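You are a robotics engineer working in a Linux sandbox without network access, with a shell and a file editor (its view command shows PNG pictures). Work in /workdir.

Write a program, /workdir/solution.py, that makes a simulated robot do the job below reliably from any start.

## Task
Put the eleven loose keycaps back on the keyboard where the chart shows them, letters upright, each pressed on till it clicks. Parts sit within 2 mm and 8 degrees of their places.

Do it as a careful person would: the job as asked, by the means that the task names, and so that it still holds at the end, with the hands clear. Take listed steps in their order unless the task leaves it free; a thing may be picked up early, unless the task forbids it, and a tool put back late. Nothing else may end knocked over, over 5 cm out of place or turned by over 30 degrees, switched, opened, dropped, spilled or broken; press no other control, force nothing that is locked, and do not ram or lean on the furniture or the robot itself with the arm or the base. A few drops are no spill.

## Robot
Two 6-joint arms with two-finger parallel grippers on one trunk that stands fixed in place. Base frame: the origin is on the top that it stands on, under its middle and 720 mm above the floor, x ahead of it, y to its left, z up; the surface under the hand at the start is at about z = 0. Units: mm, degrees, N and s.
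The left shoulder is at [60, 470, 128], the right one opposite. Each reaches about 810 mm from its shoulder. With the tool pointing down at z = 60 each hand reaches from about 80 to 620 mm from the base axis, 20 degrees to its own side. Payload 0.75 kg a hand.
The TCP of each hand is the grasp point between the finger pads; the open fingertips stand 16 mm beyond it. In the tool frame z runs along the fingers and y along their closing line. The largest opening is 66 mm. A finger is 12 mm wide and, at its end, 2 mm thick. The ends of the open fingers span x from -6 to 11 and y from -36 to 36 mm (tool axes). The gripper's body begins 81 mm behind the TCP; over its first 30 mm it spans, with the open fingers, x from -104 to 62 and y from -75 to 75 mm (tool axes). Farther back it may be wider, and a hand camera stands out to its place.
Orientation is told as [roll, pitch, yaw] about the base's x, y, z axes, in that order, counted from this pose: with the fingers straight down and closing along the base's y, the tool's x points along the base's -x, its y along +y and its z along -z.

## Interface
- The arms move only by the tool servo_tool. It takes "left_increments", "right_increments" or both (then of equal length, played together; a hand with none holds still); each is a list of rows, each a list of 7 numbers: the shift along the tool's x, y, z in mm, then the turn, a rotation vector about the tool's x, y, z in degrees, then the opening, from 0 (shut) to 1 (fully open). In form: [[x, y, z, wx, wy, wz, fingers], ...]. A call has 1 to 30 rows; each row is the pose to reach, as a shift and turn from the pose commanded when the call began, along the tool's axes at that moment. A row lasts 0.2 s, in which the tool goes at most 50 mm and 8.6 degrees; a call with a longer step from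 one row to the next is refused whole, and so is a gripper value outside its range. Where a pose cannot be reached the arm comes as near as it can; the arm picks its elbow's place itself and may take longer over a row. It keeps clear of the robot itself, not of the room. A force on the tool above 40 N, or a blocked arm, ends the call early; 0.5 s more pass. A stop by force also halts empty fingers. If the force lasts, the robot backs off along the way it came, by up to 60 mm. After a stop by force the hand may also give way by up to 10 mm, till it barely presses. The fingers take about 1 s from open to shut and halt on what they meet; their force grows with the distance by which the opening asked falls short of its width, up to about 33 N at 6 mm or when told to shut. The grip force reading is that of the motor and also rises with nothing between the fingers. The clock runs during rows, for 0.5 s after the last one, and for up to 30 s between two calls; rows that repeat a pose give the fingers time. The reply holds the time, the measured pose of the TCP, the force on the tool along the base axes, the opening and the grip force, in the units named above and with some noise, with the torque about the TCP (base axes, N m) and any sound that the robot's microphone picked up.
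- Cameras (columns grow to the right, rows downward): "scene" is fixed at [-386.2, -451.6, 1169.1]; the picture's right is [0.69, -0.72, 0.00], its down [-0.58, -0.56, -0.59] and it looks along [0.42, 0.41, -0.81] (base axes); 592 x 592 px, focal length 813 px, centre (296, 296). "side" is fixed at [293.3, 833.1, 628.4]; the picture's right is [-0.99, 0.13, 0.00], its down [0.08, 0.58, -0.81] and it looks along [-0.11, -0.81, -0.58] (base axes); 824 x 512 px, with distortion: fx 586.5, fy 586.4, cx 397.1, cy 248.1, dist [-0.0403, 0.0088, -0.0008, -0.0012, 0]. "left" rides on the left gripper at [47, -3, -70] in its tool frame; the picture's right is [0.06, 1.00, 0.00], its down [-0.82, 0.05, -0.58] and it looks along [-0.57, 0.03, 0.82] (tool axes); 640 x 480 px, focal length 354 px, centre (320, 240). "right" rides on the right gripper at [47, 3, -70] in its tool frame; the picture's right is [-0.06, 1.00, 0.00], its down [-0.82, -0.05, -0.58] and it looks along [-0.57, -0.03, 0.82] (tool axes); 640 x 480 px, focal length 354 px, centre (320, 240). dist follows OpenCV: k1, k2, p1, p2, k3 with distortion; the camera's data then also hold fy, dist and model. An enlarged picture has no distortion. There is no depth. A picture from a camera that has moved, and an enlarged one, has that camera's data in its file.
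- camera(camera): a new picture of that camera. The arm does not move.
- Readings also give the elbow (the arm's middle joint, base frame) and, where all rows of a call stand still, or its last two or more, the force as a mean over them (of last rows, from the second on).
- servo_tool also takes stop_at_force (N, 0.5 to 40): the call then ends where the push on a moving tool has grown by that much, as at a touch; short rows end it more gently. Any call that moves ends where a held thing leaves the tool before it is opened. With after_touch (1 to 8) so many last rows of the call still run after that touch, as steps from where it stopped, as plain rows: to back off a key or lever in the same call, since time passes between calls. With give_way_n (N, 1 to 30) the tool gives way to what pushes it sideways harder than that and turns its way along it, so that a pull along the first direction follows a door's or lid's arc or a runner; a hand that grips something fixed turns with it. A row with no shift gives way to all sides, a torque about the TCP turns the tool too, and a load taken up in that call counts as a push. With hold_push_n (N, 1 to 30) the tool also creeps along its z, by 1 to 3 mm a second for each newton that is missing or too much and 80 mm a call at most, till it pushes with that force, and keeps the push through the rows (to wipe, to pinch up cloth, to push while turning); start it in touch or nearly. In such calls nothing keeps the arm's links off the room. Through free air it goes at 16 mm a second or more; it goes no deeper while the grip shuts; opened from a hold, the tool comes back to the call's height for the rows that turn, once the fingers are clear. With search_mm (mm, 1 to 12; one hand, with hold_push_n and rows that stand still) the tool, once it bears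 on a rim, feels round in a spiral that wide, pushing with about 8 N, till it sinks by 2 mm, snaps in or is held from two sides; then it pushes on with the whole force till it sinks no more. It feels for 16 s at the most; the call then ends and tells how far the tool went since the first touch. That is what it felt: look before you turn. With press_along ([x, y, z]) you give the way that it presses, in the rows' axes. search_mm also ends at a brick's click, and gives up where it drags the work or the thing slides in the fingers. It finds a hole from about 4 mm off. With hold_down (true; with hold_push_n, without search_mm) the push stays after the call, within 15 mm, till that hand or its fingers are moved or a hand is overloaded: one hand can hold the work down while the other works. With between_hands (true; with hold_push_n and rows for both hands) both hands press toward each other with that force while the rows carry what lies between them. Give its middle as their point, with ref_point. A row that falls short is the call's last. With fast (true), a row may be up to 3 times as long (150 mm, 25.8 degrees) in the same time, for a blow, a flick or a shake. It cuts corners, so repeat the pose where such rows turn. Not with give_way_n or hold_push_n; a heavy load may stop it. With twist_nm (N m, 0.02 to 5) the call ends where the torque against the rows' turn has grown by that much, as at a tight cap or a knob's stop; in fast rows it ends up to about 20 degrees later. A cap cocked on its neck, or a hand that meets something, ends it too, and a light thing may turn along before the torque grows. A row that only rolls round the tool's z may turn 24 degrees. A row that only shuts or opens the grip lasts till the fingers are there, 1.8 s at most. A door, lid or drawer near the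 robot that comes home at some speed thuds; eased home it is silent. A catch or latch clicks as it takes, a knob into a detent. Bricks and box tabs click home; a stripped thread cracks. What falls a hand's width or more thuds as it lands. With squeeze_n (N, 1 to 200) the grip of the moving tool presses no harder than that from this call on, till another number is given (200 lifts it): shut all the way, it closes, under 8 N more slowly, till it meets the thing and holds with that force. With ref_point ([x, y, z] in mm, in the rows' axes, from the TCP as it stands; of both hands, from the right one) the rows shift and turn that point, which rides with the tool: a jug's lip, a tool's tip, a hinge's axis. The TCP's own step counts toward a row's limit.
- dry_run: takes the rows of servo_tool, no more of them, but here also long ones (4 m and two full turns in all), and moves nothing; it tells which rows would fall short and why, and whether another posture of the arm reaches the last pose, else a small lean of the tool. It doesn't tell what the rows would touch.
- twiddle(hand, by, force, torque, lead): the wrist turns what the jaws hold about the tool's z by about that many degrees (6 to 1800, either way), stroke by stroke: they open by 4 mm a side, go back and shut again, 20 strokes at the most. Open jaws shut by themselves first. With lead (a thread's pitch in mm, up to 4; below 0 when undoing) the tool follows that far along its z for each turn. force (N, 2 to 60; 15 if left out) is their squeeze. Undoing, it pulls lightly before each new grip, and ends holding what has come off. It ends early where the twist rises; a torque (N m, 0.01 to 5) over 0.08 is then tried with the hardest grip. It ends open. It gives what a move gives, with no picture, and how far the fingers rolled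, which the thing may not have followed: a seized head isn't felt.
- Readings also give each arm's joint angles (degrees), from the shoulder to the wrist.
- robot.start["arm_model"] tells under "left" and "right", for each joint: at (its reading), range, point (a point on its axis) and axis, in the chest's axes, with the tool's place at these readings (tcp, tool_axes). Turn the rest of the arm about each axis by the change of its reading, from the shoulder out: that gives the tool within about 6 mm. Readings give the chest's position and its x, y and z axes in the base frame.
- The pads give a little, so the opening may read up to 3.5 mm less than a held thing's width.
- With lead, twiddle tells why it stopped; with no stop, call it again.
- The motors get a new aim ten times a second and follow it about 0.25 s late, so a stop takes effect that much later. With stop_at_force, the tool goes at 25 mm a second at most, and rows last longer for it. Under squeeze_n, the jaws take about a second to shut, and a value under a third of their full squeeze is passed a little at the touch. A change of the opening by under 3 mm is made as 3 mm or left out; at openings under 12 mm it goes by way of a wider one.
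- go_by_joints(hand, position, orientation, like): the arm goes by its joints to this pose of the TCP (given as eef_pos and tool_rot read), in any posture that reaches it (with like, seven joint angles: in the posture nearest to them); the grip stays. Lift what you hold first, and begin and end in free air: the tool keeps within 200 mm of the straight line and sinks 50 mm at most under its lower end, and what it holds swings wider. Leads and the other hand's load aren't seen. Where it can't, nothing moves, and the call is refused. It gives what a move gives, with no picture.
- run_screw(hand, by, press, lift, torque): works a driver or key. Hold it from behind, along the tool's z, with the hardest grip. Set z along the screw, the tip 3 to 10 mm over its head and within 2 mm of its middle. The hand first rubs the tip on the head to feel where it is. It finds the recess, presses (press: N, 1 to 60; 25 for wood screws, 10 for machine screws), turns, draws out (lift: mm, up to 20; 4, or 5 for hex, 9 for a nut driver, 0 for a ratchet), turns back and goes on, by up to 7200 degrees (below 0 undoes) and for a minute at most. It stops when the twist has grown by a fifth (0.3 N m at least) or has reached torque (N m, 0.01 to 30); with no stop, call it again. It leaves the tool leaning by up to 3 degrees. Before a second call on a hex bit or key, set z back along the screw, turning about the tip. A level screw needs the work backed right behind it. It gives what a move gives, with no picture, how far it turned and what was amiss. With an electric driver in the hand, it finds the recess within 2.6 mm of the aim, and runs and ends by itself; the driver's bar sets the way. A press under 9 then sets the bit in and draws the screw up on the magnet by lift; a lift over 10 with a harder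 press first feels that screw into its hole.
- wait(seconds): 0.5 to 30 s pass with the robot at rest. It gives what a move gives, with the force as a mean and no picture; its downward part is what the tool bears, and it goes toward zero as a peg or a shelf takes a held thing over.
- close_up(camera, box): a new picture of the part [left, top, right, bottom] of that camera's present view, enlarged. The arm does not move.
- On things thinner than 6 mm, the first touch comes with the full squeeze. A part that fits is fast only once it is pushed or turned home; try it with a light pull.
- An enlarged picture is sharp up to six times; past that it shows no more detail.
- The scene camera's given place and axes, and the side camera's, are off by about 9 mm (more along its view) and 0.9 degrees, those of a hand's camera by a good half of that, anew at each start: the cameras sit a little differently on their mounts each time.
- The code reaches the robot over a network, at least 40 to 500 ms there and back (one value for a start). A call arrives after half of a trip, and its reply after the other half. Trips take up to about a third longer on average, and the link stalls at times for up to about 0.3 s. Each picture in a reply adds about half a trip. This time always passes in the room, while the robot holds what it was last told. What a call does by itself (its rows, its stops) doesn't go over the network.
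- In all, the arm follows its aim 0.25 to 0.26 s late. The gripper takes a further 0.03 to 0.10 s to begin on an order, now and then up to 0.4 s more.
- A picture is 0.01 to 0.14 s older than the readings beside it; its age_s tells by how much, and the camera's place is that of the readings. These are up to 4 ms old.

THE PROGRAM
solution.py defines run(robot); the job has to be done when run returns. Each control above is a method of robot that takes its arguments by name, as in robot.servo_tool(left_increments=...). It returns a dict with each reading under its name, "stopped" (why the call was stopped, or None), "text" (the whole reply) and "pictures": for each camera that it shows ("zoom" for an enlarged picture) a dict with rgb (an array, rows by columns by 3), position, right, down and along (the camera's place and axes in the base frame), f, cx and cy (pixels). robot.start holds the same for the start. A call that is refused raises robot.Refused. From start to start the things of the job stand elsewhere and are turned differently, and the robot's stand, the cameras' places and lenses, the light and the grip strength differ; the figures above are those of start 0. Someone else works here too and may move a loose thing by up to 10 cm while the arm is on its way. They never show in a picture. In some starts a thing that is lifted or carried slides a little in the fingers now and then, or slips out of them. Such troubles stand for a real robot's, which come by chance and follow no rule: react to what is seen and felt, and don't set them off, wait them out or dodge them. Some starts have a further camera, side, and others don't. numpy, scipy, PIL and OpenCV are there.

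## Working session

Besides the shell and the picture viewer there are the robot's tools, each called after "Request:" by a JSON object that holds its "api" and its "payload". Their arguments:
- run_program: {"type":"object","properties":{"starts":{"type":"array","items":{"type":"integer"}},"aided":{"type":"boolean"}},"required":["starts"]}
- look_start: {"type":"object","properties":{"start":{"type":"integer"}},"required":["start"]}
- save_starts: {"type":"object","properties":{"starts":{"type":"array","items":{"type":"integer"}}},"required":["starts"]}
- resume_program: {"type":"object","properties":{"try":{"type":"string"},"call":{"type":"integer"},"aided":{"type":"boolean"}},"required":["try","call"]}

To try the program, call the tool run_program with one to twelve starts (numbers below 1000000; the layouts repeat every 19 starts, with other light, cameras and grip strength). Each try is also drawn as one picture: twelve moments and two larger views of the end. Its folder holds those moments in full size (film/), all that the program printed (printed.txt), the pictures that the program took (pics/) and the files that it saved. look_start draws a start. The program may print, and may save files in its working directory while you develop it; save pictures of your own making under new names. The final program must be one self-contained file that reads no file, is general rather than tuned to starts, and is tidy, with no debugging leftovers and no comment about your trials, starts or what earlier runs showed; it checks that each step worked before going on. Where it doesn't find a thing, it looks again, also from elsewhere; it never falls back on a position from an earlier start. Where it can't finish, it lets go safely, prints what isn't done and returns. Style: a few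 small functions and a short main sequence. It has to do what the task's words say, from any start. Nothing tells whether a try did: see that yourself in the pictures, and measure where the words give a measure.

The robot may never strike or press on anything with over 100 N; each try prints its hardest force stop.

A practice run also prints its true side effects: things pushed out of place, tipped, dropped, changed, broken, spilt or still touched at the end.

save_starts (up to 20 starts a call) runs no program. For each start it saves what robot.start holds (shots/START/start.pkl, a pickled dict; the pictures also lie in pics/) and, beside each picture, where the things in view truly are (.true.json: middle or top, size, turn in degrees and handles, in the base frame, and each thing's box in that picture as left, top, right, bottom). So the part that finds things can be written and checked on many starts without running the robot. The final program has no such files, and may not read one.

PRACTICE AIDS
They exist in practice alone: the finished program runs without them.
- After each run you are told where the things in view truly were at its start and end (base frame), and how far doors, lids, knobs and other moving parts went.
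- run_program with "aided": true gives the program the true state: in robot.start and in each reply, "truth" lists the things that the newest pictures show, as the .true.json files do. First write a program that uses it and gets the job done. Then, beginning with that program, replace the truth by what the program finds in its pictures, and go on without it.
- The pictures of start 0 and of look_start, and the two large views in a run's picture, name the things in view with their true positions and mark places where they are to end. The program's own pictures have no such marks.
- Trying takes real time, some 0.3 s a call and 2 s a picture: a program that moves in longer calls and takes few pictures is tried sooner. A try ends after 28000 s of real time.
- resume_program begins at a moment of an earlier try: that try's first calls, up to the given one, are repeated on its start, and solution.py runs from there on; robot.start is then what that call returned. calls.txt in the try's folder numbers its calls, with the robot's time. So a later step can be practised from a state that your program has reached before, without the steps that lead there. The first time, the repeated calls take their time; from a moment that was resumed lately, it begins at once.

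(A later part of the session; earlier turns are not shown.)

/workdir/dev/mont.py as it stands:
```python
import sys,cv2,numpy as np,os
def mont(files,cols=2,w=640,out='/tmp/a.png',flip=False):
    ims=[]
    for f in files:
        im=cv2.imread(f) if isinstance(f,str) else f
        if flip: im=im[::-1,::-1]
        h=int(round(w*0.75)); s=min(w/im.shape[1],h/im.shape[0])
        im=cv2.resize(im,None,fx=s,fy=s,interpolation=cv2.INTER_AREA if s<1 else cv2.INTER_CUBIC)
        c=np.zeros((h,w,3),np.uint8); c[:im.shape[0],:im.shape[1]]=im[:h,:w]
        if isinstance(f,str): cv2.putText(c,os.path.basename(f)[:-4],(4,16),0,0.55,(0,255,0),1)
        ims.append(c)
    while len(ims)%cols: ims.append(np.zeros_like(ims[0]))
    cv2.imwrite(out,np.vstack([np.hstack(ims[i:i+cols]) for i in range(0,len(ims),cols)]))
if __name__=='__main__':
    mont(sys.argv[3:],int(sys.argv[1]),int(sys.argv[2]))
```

View /tmp/a.png

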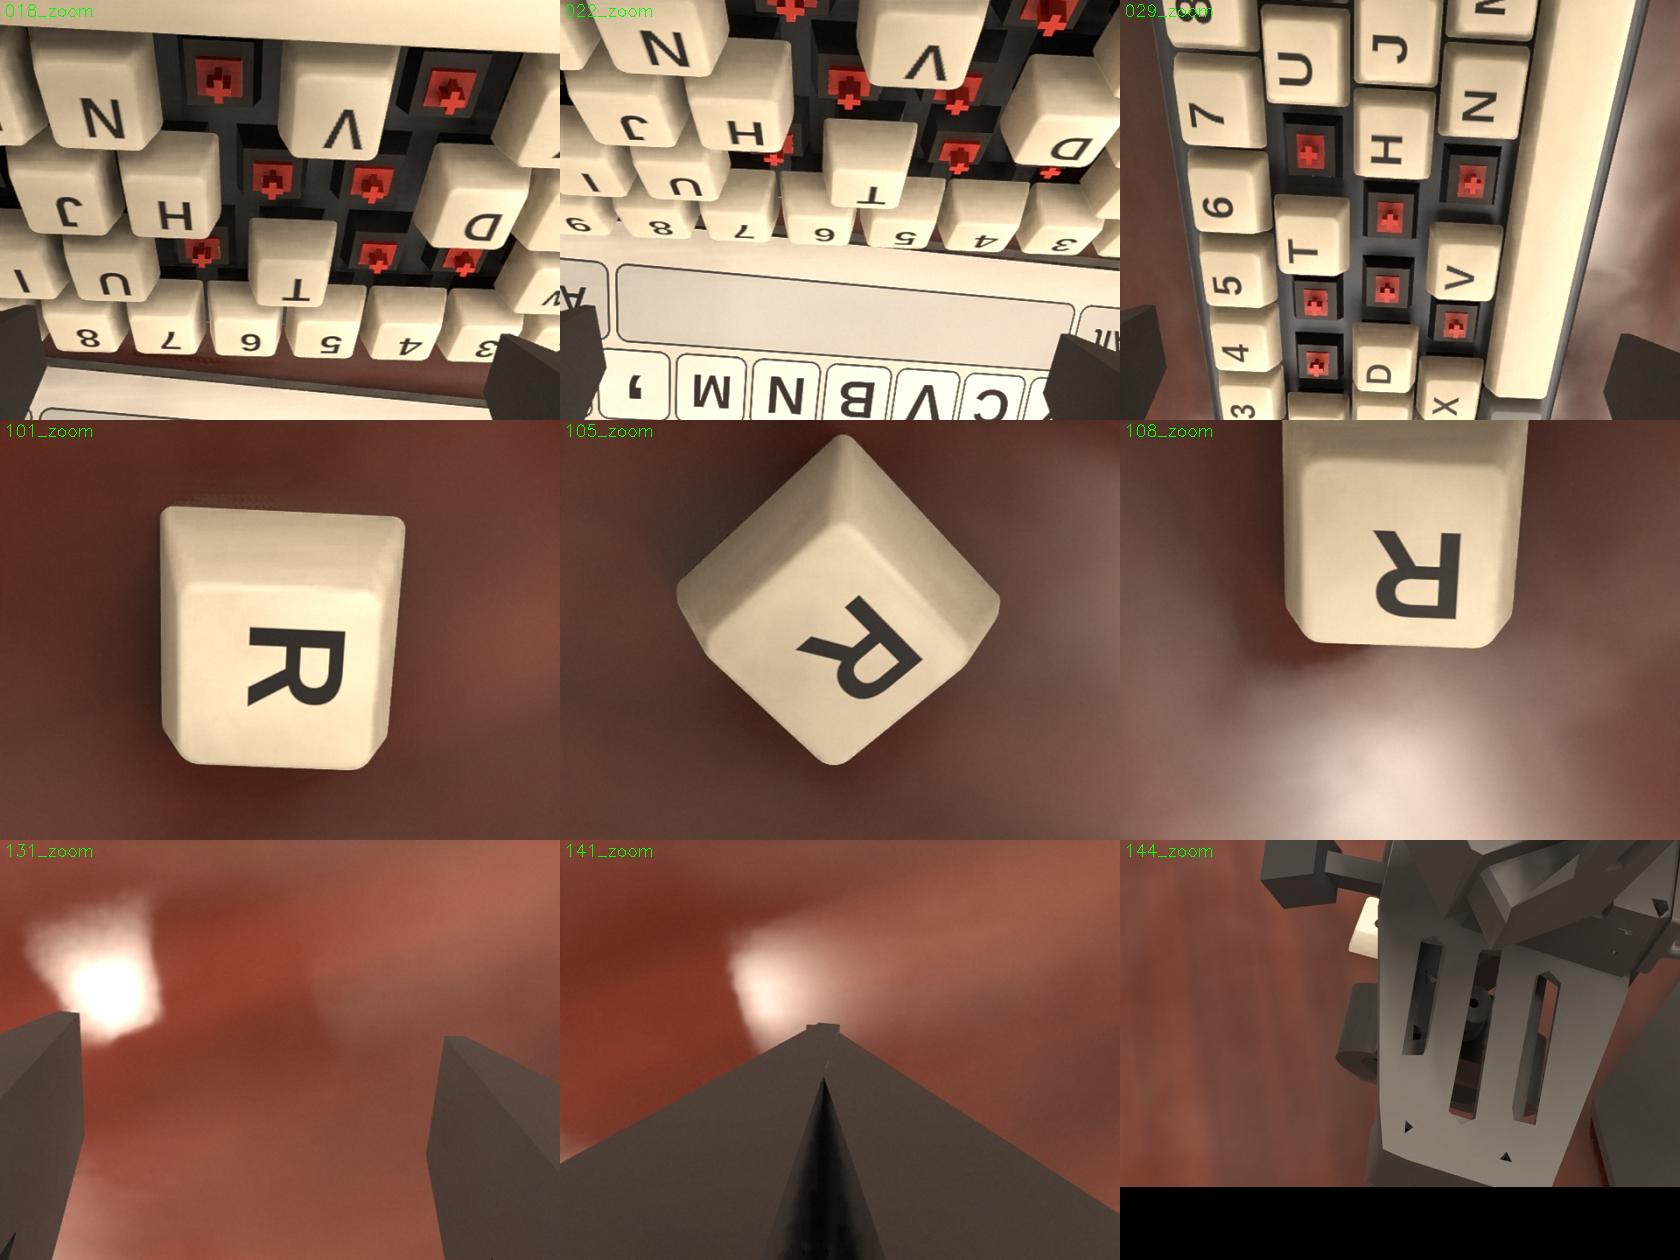

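```bash
cd /workdir; cat > dev/util.py <<'EOF'
import pickle,numpy as np,cv2,sys
from scipy.spatial.transform import Rotation as Rot
from scipy.optimize import least_squares
np.set_printoptions(precision=2,suppress=True,linewidth=180)
R0=np.diag([-1.,1,-1])
def rpy(r): return Rot.from_euler('xyz',r,degrees=True).as_matrix()@R0
def load(run):
    import glob
    d=glob.glob(f'/workdir/runs/{run}*')[0]
    return pickle.load(open(d+'/log.pkl','rb'))
def pic(d):
    p=dict(next(iter(d['pictures'].values()))); p['rgb']=cv2.imdecode(p['rgb'],1); return p
def T(R,p):
    M=np.eye(4); M[:3,:3]=R; M[:3,3]=p; return M
def campose(p): 
    R=np.array([p['right'],p['down'],p['along']]).T
    return T(Rot.from_matrix(R).as_matrix(),p['position'])
def Kof(p): return np.array([[p['f'],0,p['cx']],[0,p['f'],p['cy']],[0,0,1]])
def app(M,X): return np.asarray(X)@M[:3,:3].T+M[:3,3]
def proj(p,M,X):
    Y=app(M,X); return Y[...,:2]/Y[...,2:]*p['f']+[p['cx'],p['cy']]
def back(p,Mwc,uv,z):
    uv=np.atleast_2d(uv); d=np.c_[(uv-[p['cx'],p['cy']])/p['f'],np.ones(len(uv))]@Mwc[:3,:3].T
    return Mwc[:3,3]+d*((z-Mwc[2,3])/d[:,2])[:,None]
def ex(v): return T(Rot.from_rotvec(v[3:6]).as_matrix(),v[:3])
inv=np.linalg.inv
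EOF
cat > dev/kb1.py <<'EOF'
from util import *
P=19.05
ROWS=[('1234567890-=',1.5),('QWERTYUIOP[]',2.0),("ASDFGHJKL;'",2.25),('ZXCVBNM,./',2.75)]
KEY={c:np.array([(u+i-7.5)*P,(2-r)*P]) for r,(s,u) in enumerate(ROWS) for i,c in enumerate(s)}
VAC='QERYPAFGKCB'
TK=T(Rot.from_euler('z',-90,degrees=True).as_matrix(),[342,40,0])
def reds(p):
    im=p['rgb'].astype(np.float32); r=im[...,0]; o=im[...,1:].mean(2)
    m=((r-o)>35)&(r>2.0*o)
    m=cv2.morphologyEx(m.astype(np.uint8),cv2.MORPH_CLOSE,np.ones((3,3)))
    n,lab,st,c=cv2.connectedComponentsWithStats(m)
    out=[]
    for i in range(1,n):
        if st[i,4]<30 or st[i,4]>6000: continue
        if st[i,0]==0 or st[i,1]==0 or st[i,0]+st[i,2]==640 or st[i,1]+st[i,3]==480: continue
        h=cv2.convexHull(np.argwhere(lab==i)[:,::-1].astype(np.int32)); M=cv2.moments(h)
        if M['m00']>0: out.append((M['m10']/M['m00']+.5,M['m01']/M['m00']+.5,M['m00']))
    return np.array(out)
def glyphs(p):
    g=p['rgb'].astype(np.float32).mean(2)
    k=int(p['f']/354*9)|1
    bg=cv2.morphologyEx(g,cv2.MORPH_CLOSE,np.ones((k,k)))
    d=1-g/np.maximum(bg,1); m=((d>0.35)&(bg>120)).astype(np.uint8)
    n,lab,st,c=cv2.connectedComponentsWithStats(m); out=[]
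    for i in range(1,n):
        if st[i,4]<12: continue
        x,y,w,h=st[i,:4]
        if x<4 or y<4 or x+w>636 or y+h>476: continue
        sl=np.s_[y-3:y+h+3,x-3:x+w+3]; mm=cv2.dilate((lab[sl]==i).astype(np.uint8),np.ones((3,3)))>0
        ring=(cv2.dilate(mm.astype(np.uint8),np.ones((3,3)))>0)&~mm
        if g[sl][ring].min()<0.75*np.median(g[sl][ring]): continue
        W=np.clip(d[sl]-0.08,0,None)*mm; ys,xs=np.mgrid[sl]
        out.append(((W*xs).sum()/W.sum()+.5,(W*ys).sum()/W.sum()+.5,st[i,4]))
    return np.array(out)
def fit(p,M,X,uv):
    s=least_squares(lambda v:(proj(p,ex(v)@M,X)-uv).ravel(),np.zeros(6),loss='soft_l1',x_scale=[1,1,1,.01,.01,.01])
    return ex(s.x)@M,s.fun.reshape(-1,2)
def first(p):
    Mkc=inv(TK)@campose(p); rd=reds(p); W=back(p,Mkc,rd[:,:2],22)[:,:2]; V=np.array([KEY[c] for c in VAC])
    best=max(((np.exp(-np.linalg.norm((W+v-w)[:,None]-V,axis=2).min(1)**2/18).sum(),tuple(v-w)) for v in V for w in W if np.linalg.norm(v-w)<30))
    D=np.linalg.norm((W+best[1])[:,None]-V,axis=2); ok=D.min(1)<6; idx=D.argmin(1)[ok]
    X=np.c_[V[idx],np.full(len(idx),22.)]
    M,res=fit(p,inv(Mkc),X,rd[ok,:2]); return M,X,rd[ok],res
if __name__=='__main__':
    L=load('003'); obs=[]
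    for n,k,d in L:
        if d.get('tag')=='kb' and d['pictures']:
            p=pic(d)
            try: M,X,rd,res=first(p)
            except Exception as e: print(e); continue
            E=TK@inv(M); N=campose(p)
            print(n,len(X),'res',np.abs(res).mean().round(2),'dpos',E[:3,3]-N[:3,3],'drot',Rot.from_matrix(E[:3,:3]@N[:3,:3].T).as_rotvec(degrees=True))
            obs.append((p,M,X,rd,glyphs(p)))
    pickle.dump(obs,open('/tmp/obs.pkl','wb'))
EOF
cd dev; python3 kb1.py
```

```text
camera 11 res 0.11 dpos [ 2.28  2.58 -7.26] drot [ 1.15  0.12 -0.38]
close_up 10 res 0.08 dpos [ 1.68  2.77 -7.38] drot [ 1.12 -0.08 -0.43]
camera 9 res 0.12 dpos [ 1.07  3.72 -7.64] drot [ 0.89 -0.1  -0.62]
close_up 6 res 0.11 dpos [ 1.59  3.92 -6.97] drot [ 0.84  0.21 -0.65]
camera 10 res 0.09 dpos [ 1.55  3.67 -7.65] drot [ 0.9  -0.01 -0.53]
close_up 7 res 0.15 dpos [ 1.74  3.02 -7.57] drot [ 1.14  0.06 -0.47]
camera 7 res 0.17 dpos [ 0.62  3.86 -7.26] drot [ 0.58 -0.42 -0.54]
close_up 2 res 0.0 dpos [ 2.59  2.2  -7.33] drot [ 1.22  0.3  -0.27]
camera 9 res 0.26 dpos [ 4.95  4.23 -6.48] drot [ 0.84  0.16 -0.4 ]
close_up 7 res 0.45 dpos [ 4.97  4.1  -6.33] drot [ 0.84  0.18 -0.34]
camera 7 res 1.61 dpos [ 5.92  6.87 -0.65] drot [-0.68  1.24 -1.18]
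close_up 5 res 2.11 dpos [11.05 10.77  5.93] drot [-2.23  4.8  -1.98]
camera 10 res 0.14 dpos [ 1.15  2.5  -7.91] drot [ 1.17  0.31 -0.46]
close_up 9 res 0.13 dpos [ 0.68  2.19 -8.04] drot [ 1.31  0.12 -0.42]
camera 9 res 0.2 dpos [-4.84  4.94 -5.6 ] drot [-0.4  -1.28 -0.68]
close_up 7 res 0.16 dpos [-0.25  0.87 -8.02] drot [ 1.22  0.33 -0.51]
camera 8 res 0.12 dpos [ 3.81  2.76 -6.67] drot [ 0.74  0.1  -0.53]
close_up 7 res 0.06 dpos [ 3.09  2.54 -6.69] drot [ 0.78 -0.17 -0.46]
camera 7 res 0.09 dpos [ 1.87  0.57 -6.22] drot [ 1.05 -0.59 -0.41]
close_up 6 res 0.11 dpos [ 1.79  1.94 -6.66] drot [ 0.52 -0.62 -0.46]
camera 10 res 0.16 dpos [ 0.66  5.68 -5.92] drot [ 0.75 -0.42 -0.52]
close_up 9 res 0.14 dpos [ 1.24  5.7  -5.64] drot [ 0.73 -0.17 -0.48]
camera 10 res 0.63 dpos [-1.2   0.55 -8.96] drot [ 1.14 -0.89 -0.53]
close_up 6 res 0.05 dpos [ 0.22  0.92 -8.51] drot [ 1.   -0.34 -0.51]
```

```bash
cd /workdir/dev; cat > kb2.py <<'EOF'
from kb1 import *
obs=pickle.load(open('/tmp/obs.pkl','rb'))
use=[o for i,o in enumerate(obs) if i not in (7,)]
names=[c for c in KEY if c.isalnum() and c not in VAC]
rows=[]
for i,(p,M,X,rd,gl) in enumerate(use):
    W=back(p,inv(M),gl[:,:2],32)
    for w,g in zip(W,gl):
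        c=min(KEY,key=lambda c:np.linalg.norm(KEY[c]+[-2,2]-w[:2]))
        if c in names and np.linalg.norm(KEY[c]+[-2,2]-w[:2])<5: rows.append((i,names.index(c),g[0],g[1]))
rows=np.array(rows); I=rows[:,0].astype(int); J=rows[:,1].astype(int)
def unpack(v):
    return v[:6*len(use)].reshape(-1,6),v[6*len(use):-1].reshape(-1,2),v[-1]
def res(v):
    ps,off,z=unpack(v); out=[]
    G=np.c_[np.array([KEY[c] for c in names])+off,np.full(len(names),z)]
    for i,(p,M,X,rd,gl) in enumerate(use):
        Mi=ex(ps[i])@M; s=354/p['f']*1.5
        out.append((proj(p,Mi,G[J[I==i]])-rows[I==i,2:]).ravel()*s)
        C=inv(M)[:3,3]; ang=np.degrees(np.arctan2(np.linalg.norm(X[:,:2]-C[:2],axis=1),C[2]-22))
        w=np.where(ang<25,1,0.02)
        out.append(((proj(p,Mi,X)-rd[:,:2])*w[:,None]).ravel()*s)
    return np.concatenate(out)
v0=np.r_[np.zeros(6*len(use)),np.tile([-2,2],len(names)),32]
s=least_squares(res,v0,loss='cauchy',f_scale=0.3,x_scale='jac')
ps,off,z=unpack(s.x); print('z glyph - z plate',z-22,'res med',np.median(np.abs(s.fun)))
print({c:o.round(2).tolist() for c,o in zip(names,off)})
out=[]
for i,(p,M,X,rd,gl) in enumerate(use):
    Mi=ex(ps[i])@M; E=TK@inv(Mi); N=campose(p)
    print(i,(I==i).sum(),'dpos',E[:3,3]-N[:3,3],'drot',Rot.from_matrix(E[:3,:3]@N[:3,:3].T).as_rotvec(degrees=True))
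    out.append((p,Mi))
pickle.dump((out,dict(zip(names,off)),z),open('/tmp/ba.pkl','wb'))
EOF
python3 kb2.py
```

```text
z glyph - z plate 9.765276926187813 res med 0.04496376038572085
{'1': [-1.18, 1.01], '2': [-1.33, 1.15], '3': [-1.01, 1.26], '4': [-1.05, 1.22], '5': [-1.37, 1.31], '6': [-1.42, 1.17], '7': [-1.19, 2.05], '8': [-1.43, 1.23], '9': [-1.23, 1.36], '0': [-1.39, 1.25], 'W': [-1.37, 1.45], 'T': [-1.31, 2.34], 'U': [-1.28, 1.04], 'I': [-1.39, 1.3], 'O': [-1.37, 1.3], 'S': [-1.44, 1.37], 'D': [-1.5, 1.4], 'H': [-1.34, 1.38], 'J': [-0.78, 1.1], 'L': [-2.16, 0.44], 'Z': [-1.37, 1.29], 'X': [-1.33, 1.43], 'V': [-1.29, 1.65], 'N': [-1.37, 1.38], 'M': [-1.38, 1.48]}
0 22 dpos [ 0.61  3.   -7.66] drot [ 1.04 -0.4  -0.47]
1 21 dpos [ 0.76  3.14 -7.58] drot [ 1.02 -0.36 -0.46]
2 16 dpos [ 0.44  3.66 -7.63] drot [ 0.93 -0.39 -0.62]
3 6 dpos [ 0.97  3.44 -7.3 ] drot [ 1.04 -0.09 -0.61]
4 19 dpos [ 0.62  3.48 -7.87] drot [ 0.98 -0.41 -0.53]
5 13 dpos [ 0.63  3.32 -7.87] drot [ 1.03 -0.41 -0.51]
6 11 dpos [ 0.85  2.62 -7.86] drot [ 1.05 -0.46 -0.27]
7 20 dpos [ 3.69  3.96 -7.26] drot [ 0.98 -0.7  -0.37]
8 14 dpos [ 3.72  3.91 -7.28] drot [ 0.97 -0.67 -0.37]
9 19 dpos [ 6.12  3.6  -5.74] drot [ 0.89 -0.93 -0.23]
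10 11 dpos [ 6.19  3.72 -5.73] drot [ 0.87 -0.93 -0.26]
11 22 dpos [-0.17  2.59 -8.24] drot [ 1.16 -0.17 -0.51]
12 14 dpos [-0.26  2.57 -8.27] drot [ 1.18 -0.22 -0.51]
13 17 dpos [-0.57  0.99 -8.46] drot [ 1.2   0.21 -0.49]
14 12 dpos [-0.77  0.77 -8.63] drot [ 1.29  0.14 -0.54]
15 18 dpos [ 2.45  2.95 -6.83] drot [ 0.67 -0.39 -0.5 ]
16 13 dpos [ 2.43  2.87 -6.91] drot [ 0.67 -0.41 -0.49]
17 18 dpos [ 2.72  2.13 -6.92] drot [ 0.42 -0.28 -0.54]
18 12 dpos [ 2.76  2.21 -6.94] drot [ 0.4  -0.25 -0.53]
19 18 dpos [ 0.81  5.09 -5.99] drot [ 0.95 -0.37 -0.44]
20 15 dpos [ 0.65  5.01 -6.11] drot [ 0.99 -0.41 -0.47]
21 20 dpos [ 0.1   1.   -8.25] drot [ 0.98 -0.33 -0.55]
22 14 dpos [ 0.13  1.15 -8.32] drot [ 0.93 -0.36 -0.55]
```

```bash
cd /workdir/dev; cat > kb3.py <<'EOF'
from kb1 import *
from scipy.ndimage import map_coordinates
out,off,zt=pickle.load(open('/tmp/ba.pkl','rb'))
def ring(a,r,z,n=6):
    t=np.radians(np.concatenate([np.linspace(0,90,n)+90*q for q in range(4)])); sg=np.repeat([[1,1],[-1,1],[-1,-1],[1,-1]],n,0)
    return np.c_[sg*(a-r)+r*np.c_[np.cos(t),np.sin(t)],np.full(4*n,z)]
def capm(v): a,rb,z0,b,rt,z1=v; return np.r_[ring(a,rb,z0),ring(b,rt,z1)]
def hull(uv):
    return uv[cv2.convexHull(uv.astype(np.float32),returnPoints=False)[:,0]]
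def sd(poly,q):
    e=np.roll(poly,-1,0)-poly; l=np.linalg.norm(e,axis=1); k=l>1e-6; n=np.c_[e[:,1],-e[:,0]][k]/l[k,None]
    return ((q[:,None]-poly[k])*n).sum(2).max(1)
v=np.array([9,1,22,7,1.5,31.7])
for it in range(3):
    data=[]
    for p,M in out:
        if p['f']<600: continue
        g=p['rgb'].astype(np.float32)[...,1]
        for c in 'VTHDNXJLUW':
            X=capm(v)+np.r_[KEY[c],0]; poly=hull(proj(p,M,X))
            if poly.min()<8 or poly[:,0].max()>632 or poly[:,1].max()>400: continue
            pts=[]
            for a,b in zip(poly,np.roll(poly,-1,0)):
                l=np.linalg.norm(b-a); n=np.array([(b-a)[1],-(b-a)[0]])/max(l,1e-9)
                for t in np.arange(0.5,max(l,1),3)/max(l,1):
                    s=np.arange(-6,6.01,.25); q=a+t*(b-a)+s[:,None]*n; pr=map_coordinates(g,[q[:,1]-.5,q[:,0]-.5],order=1)
                    if pr[-8:].max()<60 and pr[:8].min()>100:
                        gr=-np.diff(pr); k=gr.argmax(); sl=slice(max(k-5,0),k+6); w=np.clip(gr[sl],0,None); pts.append(a+t*(b-a)+n*((s[:-1]+.125)[sl]@w/w.sum()))
            if len(pts)>20: data.append((p,M,c,np.array(pts)))
    s=least_squares(lambda v:np.concatenate([sd(hull(proj(p,M,capm(v)+np.r_[KEY[c],0])),q) for p,M,c,q in data]),v,loss='cauchy',f_scale=.3)
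    v=s.x; print(v,len(data),len(s.fun),np.median(np.abs(s.fun)))
ims=[]
for i in (3,8,10,14):
    p,M=out[i]; im=cv2.resize(p['rgb'][...,::-1],None,fx=3,fy=3,interpolation=cv2.INTER_CUBIC)
    def dr(X,col): cv2.polylines(im,[(proj(p,M,X)*3*16).astype(np.int32)-8],True,col,1,cv2.LINE_AA,4)
    for c in 'VTH':
        X=capm(v)+np.r_[KEY[c],0]; dr(X[:24],(0,255,0)); dr(X[24:],(255,0,0))
    for c in VAC:
        k=np.r_[KEY[c],0]; dr(ring(3.5,0,22)+k,(0,255,0))
        dr(np.array([[-2,0,25.7],[2,0,25.7]])+k,(255,255,0)); dr(np.array([[0,-2,25.7],[0,2,25.7]])+k,(255,255,0))
    u=(proj(p,M,np.r_[KEY['G'],24])*3).astype(int); x=np.clip(u[0]-400,0,1120); y=np.clip(u[1]-350,0,840)
    ims.append(im[y:y+600,x:x+800])
cv2.imwrite('/tmp/a.png',np.vstack([np.hstack(ims[:2]),np.hstack(ims[2:])]))
EOF
python3 kb3.py
```

```text
[ 9.11  1.01 22.26  7.31  1.53 31.4 ] 48 2462 0.16841028301658112
[ 9.11  1.02 22.25  7.31  1.54 31.4 ] 45 2275 0.1531411578553472
[ 9.11  1.02 22.25  7.31  1.55 31.4 ] 45 2273 0.15583256373153898
```

View /tmp/a.png

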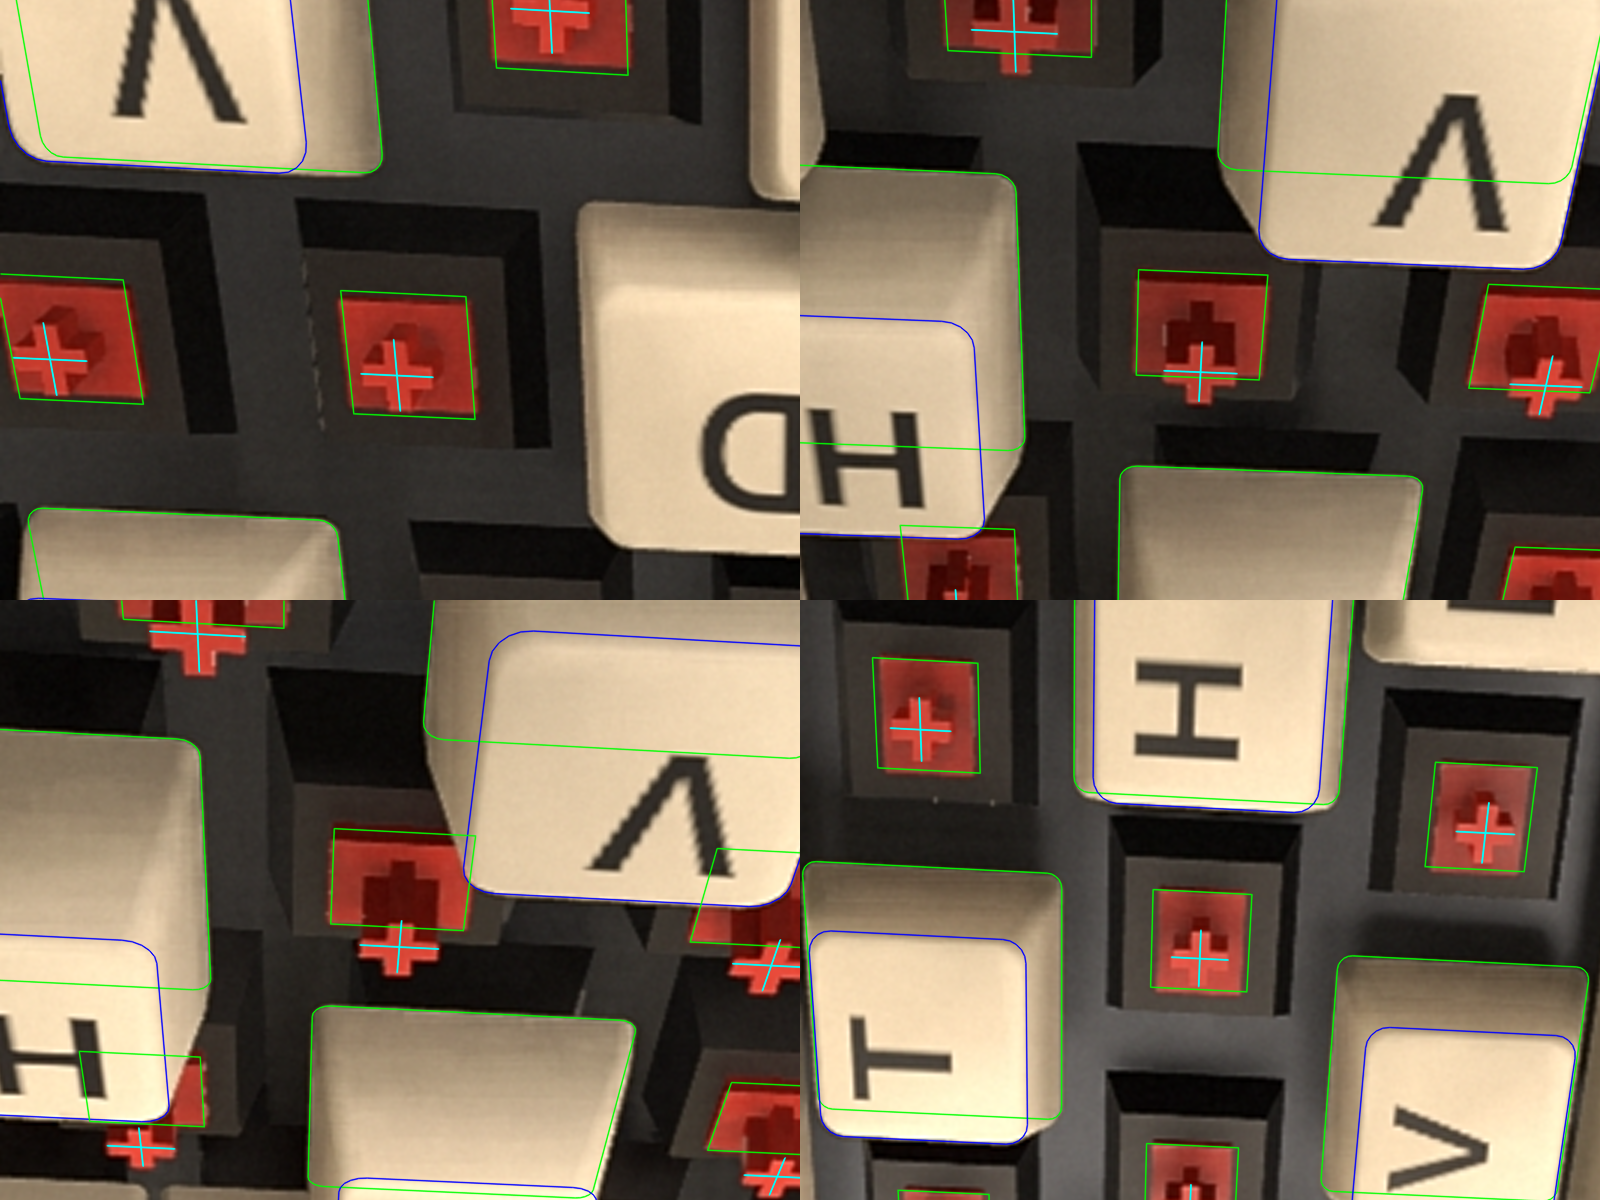

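```bash
cd /workdir/dev; cat >> util.py <<'EOF'
J6=[0,1,3,4,5,6]
class Kin:
    def __init__(s,start,side):
        m=start['arm_model'][side]; s.at=np.array(m['at'])[J6]; s.pt=np.array(m['point'])[J6]; a=np.array(m['axis'])[J6]; s.ax=a/np.linalg.norm(a,axis=1)[:,None]
        s.M0=T(Rot.from_matrix(np.array(m['tool_axes']).T).as_matrix(),m['tcp']); s.C=T(np.array(start['chest axes']).T,start['chest position'])
    def fk(s,q,jac=False):
        M=s.C.copy(); A=[];P=[]
        for a,p,d in zip(s.ax,s.pt,np.radians(q-s.at)):
            A.append(M[:3,:3]@a);P.append(app(M,p))
            R=cv2.Rodrigues(a*d)[0]; M=M@T(R,p-R@p)
        M=M@s.M0
        if jac:
            A=np.array(A);P=np.array(P); return M,np.r_[np.cross(A,M[:3,3]-P).T*np.pi/180,A.T]
        return M
    def ik(s,M,q):
        q=np.array(q,float)
        for i in range(20):
            N,J=s.fk(q,True); e=np.r_[M[:3,3]-N[:3,3],Rot.from_matrix(M[:3,:3]@N[:3,:3].T).as_rotvec(degrees=True)]
            q+=np.clip(np.linalg.solve(J,e),-20,20)
            if np.abs(e).max()<1e-4: break
        return q
def read(d,side): return T(rpy(d[side+'_tool_rot']),d[side+'_eef_pos'])
def step(M,row): return M@T(Rot.from_rotvec(row[3:6],degrees=True).as_matrix(),row[:3])
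EOF
cat > j1.py <<'EOF'
from util import *
L=load('003'); st=L[0][2]; K=Kin(st,'left'); C=read(st,'left'); qc0=None
for n,k,d in L[1:]:
    if d['tag']=='cap': break
    if 'left_eef_pos' not in d: continue
    if 'left_increments' in k: C=step(C,k['left_increments'][-1])
    qr=np.array(d['left_joint angles'])[J6]; q=K.ik(read(d,'left'),qr); qc=K.ik(C,qr)
    if qc0 is None: qc0=qc
    print(n[:5],'model-read',q-qr,'dq',(qc-qc0).round(1),'q-qc',q-qc); qc0=qc
print(K.fk(q,True)[1])
EOF
python3 j1.py
```

```text
servo model-read [ 0.03  0.17 -0.29  0.01  0.13  0.05] dq [0. 0. 0. 0. 0. 0.] q-qc [ 0.03 -0.1   0.22 -0.17 -0.23  0.08]
servo model-read [-0.04 -0.   -0.12  0.06  0.01 -0.  ] dq [  0.1  -8.7  28.   -0.  -20.3   0.4] q-qc [-0.02  0.84 -0.01  0.02  0.03  0.18]
servo model-read [ 0.01  0.03 -0.11 -0.04  0.09  0.03] dq [ -4.5  -5.   19.8  -0.  -14.8  -4.5] q-qc [ 0.05  0.96 -0.21  0.02  0.03  0.44]
servo model-read [ 0.    0.07 -0.09 -0.    0.    0.03] dq [  4.9  11.6 -19.6   0.    8.    4.9] q-qc [ 0.19 -0.64  0.52  0.06 -0.32  0.08]
servo model-read [-0.    0.13 -0.19  0.    0.07  0.06] dq [  3.9  20.  -37.    0.   17.    3.9] q-qc [ 0.21 -0.78  1.06  0.06 -0.59  0.01]
servo model-read [-0.01  0.05 -0.05  0.01  0.01 -0.06] dq [  5.8 -32.7  62.1 -26.3 -37.6  17.3] q-qc [-0.06  0.91 -0.19  0.07  0.2   0.19]
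servo model-read [ 0.02  0.02 -0.14  0.09  0.08 -0.04] dq [  8.2  -0.6   9.5 -26.8  -2.2  25.6] q-qc [-0.03  0.52 -0.08 -0.16 -0.04  0.5 ]
servo model-read [ 0.01  0.05 -0.14  0.    0.11 -0.02] dq [-18.2   7.6 -28.6  53.1  22.4  -7.1] q-qc [ 0.13 -0.64  0.53 -0.24 -0.27 -0.13]
servo model-read [-0.02  0.04 -0.02 -0.01  0.    0.01] dq [ 0. -0.  0. -0. -0. 50.] q-qc [-0.   -0.64  0.54  0.06 -0.34 -0.11]
servo model-read [ 0.02 -0.03 -0.   -0.04 -0.03  0.06] dq [   1.3    3.8   -6.4   -0.     2.7 -138.7] q-qc [-0.12 -0.79  0.77  0.05 -0.4   0.17]
servo model-read [ 0.01 -0.07  0.05 -0.05 -0.06 -0.05] dq [ -1.3  -3.8   6.4  -0.   -2.6 -41.3] q-qc [ 0.03  0.93 -0.07  0.08 -0.08  0.02]
servo model-read [-0.04  0.11 -0.23 -0.03  0.13  0.05] dq [  4.   15.3 -24.7 -10.4  26.6  92.4] q-qc [ 0.1  -0.46  0.22 -0.05 -0.14 -0.4 ]
servo model-read [ 0.03  0.03  0.01  0.01 -0.03  0.03] dq [ -9.  -25.5  43.5  25.4 -50.  -14. ] q-qc [ 0.05  0.82 -0.05  0.02  0.02 -0.05]
servo model-read [ 0.02 -0.    0.06  0.01 -0.04  0.01] dq [  5.   11.  -16.4 -15.   20.1  11.5] q-qc [ 0.04 -0.93  0.95  0.18 -0.63  0.1 ]
servo model-read [-0.03  0.   -0.04 -0.03 -0.05 -0.  ] dq [ 0.8  0.5  0.1  0.  -0.6  0.8] q-qc [-0.01 -0.65  0.46  0.03 -0.03  0.09]
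servo model-read [-0.02  0.04 -0.01 -0.   -0.01 -0.01] dq [-0.8  0.8  2.5  0.  -3.4 -0.8] q-qc [ 0.2  -0.73 -0.05  0.06 -0.02  0.48]
wait model-read [ 0.08 -0.    0.02 -0.06 -0.01  0.01] dq [ 0. -0.  0. -0.  0.  0.] q-qc [ 0.2  -0.68  0.07  0.   -0.12  0.5 ]
servo model-read [-0.01 -0.02  0.02 -0.06 -0.01  0.03] dq [ 0.8 -0.8 -2.5 -0.   3.4  0.8] q-qc [-0.08  0.13  0.72  0.   -0.49  0.02]
servo model-read [-0.06  0.08 -0.11  0.03 -0.01 -0.05] dq [-0.8  0.8  2.5  0.  -3.4 -0.8] q-qc [ 0.07 -0.59 -0.15  0.09  0.08  0.34]
wait model-read [-0.04  0.05 -0.06 -0.03  0.05 -0.02] dq [ 0. -0.  0. -0.  0.  0.] q-qc [ 0.08 -0.62 -0.    0.03  0.04  0.37]
servo model-read [-0.05  0.12 -0.2  -0.03  0.1  -0.02] dq [ 0.8 -0.8 -2.5 -0.   3.4  0.8] q-qc [-0.12  0.27  0.5   0.03 -0.27 -0.03]
servo model-read [ 0.05  0.04  0.01 -0.06 -0.04 -0.02] dq [-0.8  0.8  2.5  0.  -3.4 -0.8] q-qc [ 0.17 -0.64 -0.13  0.    0.05  0.47]
wait model-read [ 0.01  0.09 -0.18 -0.03  0.13  0.04] dq [-0. -0. -0. -0.  0. -0.] q-qc [ 0.14 -0.48 -0.22  0.03  0.12  0.43]
servo model-read [-0.01  0.01 -0.02  0.04 -0.    0.03] dq [ 0.8 -0.8 -2.5 -0.   3.4  0.8] q-qc [-0.09  0.25  0.59  0.   -0.48  0.01]
servo model-read [-0.02  0.04 -0.06  0.01  0.04  0.02] dq [-0.8  0.8  2.5  0.  -3.4 -0.8] q-qc [ 0.2  -0.53  0.1  -0.03 -0.07  0.51]
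wait model-read [-0.07  0.08 -0.12  0.1   0.02 -0.05] dq [ 0.  0. -0.  0.  0.  0.] q-qc [ 0.16 -0.49  0.14  0.06 -0.09  0.44]
servo model-read [-0.    0.06 -0.02  0.07 -0.01 -0.07] dq [ 0.8 -0.8 -2.5 -0.   3.4  0.8] q-qc [-0.08  0.3   0.68  0.03 -0.49  0.01]
servo model-read [ 0.05  0.05 -0.03  0.07  0.02  0.07] dq [-0.8  0.8  2.5  0.  -3.4 -0.8] q-qc [ 0.17 -0.52 -0.07  0.03  0.01  0.46]
wait model-read [ 0.01  0.1  -0.09  0.01  0.02  0.05] dq [ 0. -0.  0. -0. -0.  0.] q-qc [ 0.13 -0.48 -0.03 -0.03  0.01  0.44]
servo model-read [ 0.01  0.04 -0.04  0.01  0.    0.05] dq [ 0.8 -0.8 -2.5 -0.   3.4  0.8] q-qc [-0.06  0.29  0.77 -0.03 -0.47  0.04]
servo model-read [-0.    0.06  0.04  0.07 -0.05  0.02] dq [-0.8  0.8  2.5  0.  -3.4 -0.8] q-qc [ 0.12 -0.51 -0.01  0.03 -0.06  0.41]
wait model-read [0.03 0.   0.   0.01 0.02 0.07] dq [-0. -0.  0. -0. -0. -0.] q-qc [ 0.15 -0.47  0.06 -0.03 -0.09  0.46]
servo model-read [-0.02  0.01 -0.05  0.01  0.02  0.02] dq [ 0.  -1.1 -2.1 -0.   3.2  0. ] q-qc [ 0.1   0.64  0.77 -0.03 -0.46  0.41]
servo model-read [-0.02  0.09 -0.02  0.01  0.05  0.02] dq [-0.   1.1  2.1  0.  -3.2 -0. ] q-qc [ 0.1  -0.48 -0.06 -0.03  0.04  0.41]
servo model-read [-0.02  0.03 -0.04  0.01 -0.02  0.02] dq [ 0.  -1.1 -2.1 -0.   3.2  0. ] q-qc [ 0.1   0.56  0.88 -0.03 -0.5   0.41]
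servo model-read [ 0.    0.06  0.01 -0.02  0.01  0.05] dq [-0.   1.1  2.1  0.  -3.2 -0. ] q-qc [ 0.13 -0.51 -0.23 -0.06  0.1   0.44]
servo model-read [ 0.    0.05 -0.09 -0.02  0.07  0.05] dq [ 0.  -1.1 -2.1 -0.   3.2  0. ] q-qc [ 0.13  0.58  0.63 -0.06 -0.4   0.44]
servo model-read [-0.04  0.07 -0.05  0.04 -0.01 -0.01] dq [-0.   1.1  2.1  0.  -3.2 -0. ] q-qc [ 0.08 -0.51 -0.3   0.    0.08  0.37]
servo model-read [ 0.06  0.03  0.02  0.06 -0.06 -0.02] dq [ 0.  -1.1 -2.1 -0.   3.2  0. ] q-qc [ 0.08  0.56  0.84  0.02 -0.54  0.37]
servo model-read [-0.06  0.02  0.04  0.07 -0.02 -0.04] dq [-0.   1.1  2.1  0.  -3.2 -0. ] q-qc [ 0.06 -0.55  0.1   0.03 -0.13  0.35]
servo model-read [ 0.08  0.06 -0.09 -0.02  0.06  0.03] dq [ 0.  -1.1 -2.1 -0.   3.2  0. ] q-qc [ 0.1   0.59  0.63 -0.06 -0.42  0.41]
servo model-read [ 0.05  0.02 -0.08  0.07  0.   -0.03] dq [-0.   1.1  2.1  0.  -3.2 -0. ] q-qc [ 0.07 -0.55 -0.02  0.03 -0.01  0.36]
servo model-read [ 0.03  0.02 -0.13  0.06  0.09 -0.04] dq [ 0.  -1.1 -2.1 -0.   3.2  0. ] q-qc [ 0.05  0.55  0.7   0.02 -0.39  0.34]
servo model-read [0.07 0.01 0.01 0.01 0.01 0.  ] dq [-0.   1.1  2.1  0.  -3.2 -0. ] q-qc [ 0.09 -0.57  0.06 -0.03  0.    0.39]
servo model-read [ 0.06  0.   -0.04 -0.05 -0.01  0.01] dq [ 0.  -2.8 -8.  -0.  10.8  0. ] q-qc [ 0.08  0.81  0.89 -0.09 -0.67  0.39]
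[[-7.14 -0.09 -2.35 -2.86 -1.96  0.  ]
 [-4.87  0.14  3.46 -1.95  2.88  0.  ]
 [-0.   -8.64 -5.13 -0.    0.06  0.  ]
 [ 0.    0.83  0.83 -0.56  0.83  0.01]
 [ 0.    0.56  0.56  0.82  0.56 -0.02]
 [-1.    0.   -0.    0.13  0.    1.  ]]
```

```bash
cd /workdir/dev; cat > f1.py <<'EOF'
from util import *
L=load('003'); ims=[]
for n,k,d in L:
    if d.get('tag')=='fing':
        if n=='servo_tool': gap=d['left_finger_gap']; Mt=read(d,'left')
        if n=='camera':
            p=pic(d); print(gap, (inv(Mt)@campose(p))[:3].round(3).tolist()); im=np.clip((p['rgb'][...,::-1]/255.)**0.6*255,0,255).astype(np.uint8)
            ims.append(im)
import mont; mont.mont(ims[:4],2,800)
EOF
python3 f1.py
```

```text
66.0 [[0.06, -0.816, -0.575, 47.937], [0.998, 0.051, 0.033, -2.432], [0.002, -0.576, 0.818, -70.229]]
46.0 [[0.06, -0.816, -0.575, 48.03], [0.998, 0.051, 0.033, -2.465], [0.002, -0.576, 0.818, -70.211]]
26.0 [[0.06, -0.816, -0.575, 48.03], [0.998, 0.051, 0.033, -2.465], [0.003, -0.575, 0.818, -70.211]]
16.0 [[0.059, -0.816, -0.575, 48.056], [0.998, 0.049, 0.032, -2.416], [0.002, -0.575, 0.818, -70.195]]
10.0 [[0.059, -0.816, -0.574, 47.989], [0.998, 0.05, 0.032, -2.365], [0.002, -0.575, 0.818, -70.308]]
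0.0 [[0.059, -0.817, -0.574, 47.989], [0.998, 0.05, 0.032, -2.365], [0.003, -0.575, 0.818, -70.308]]
```

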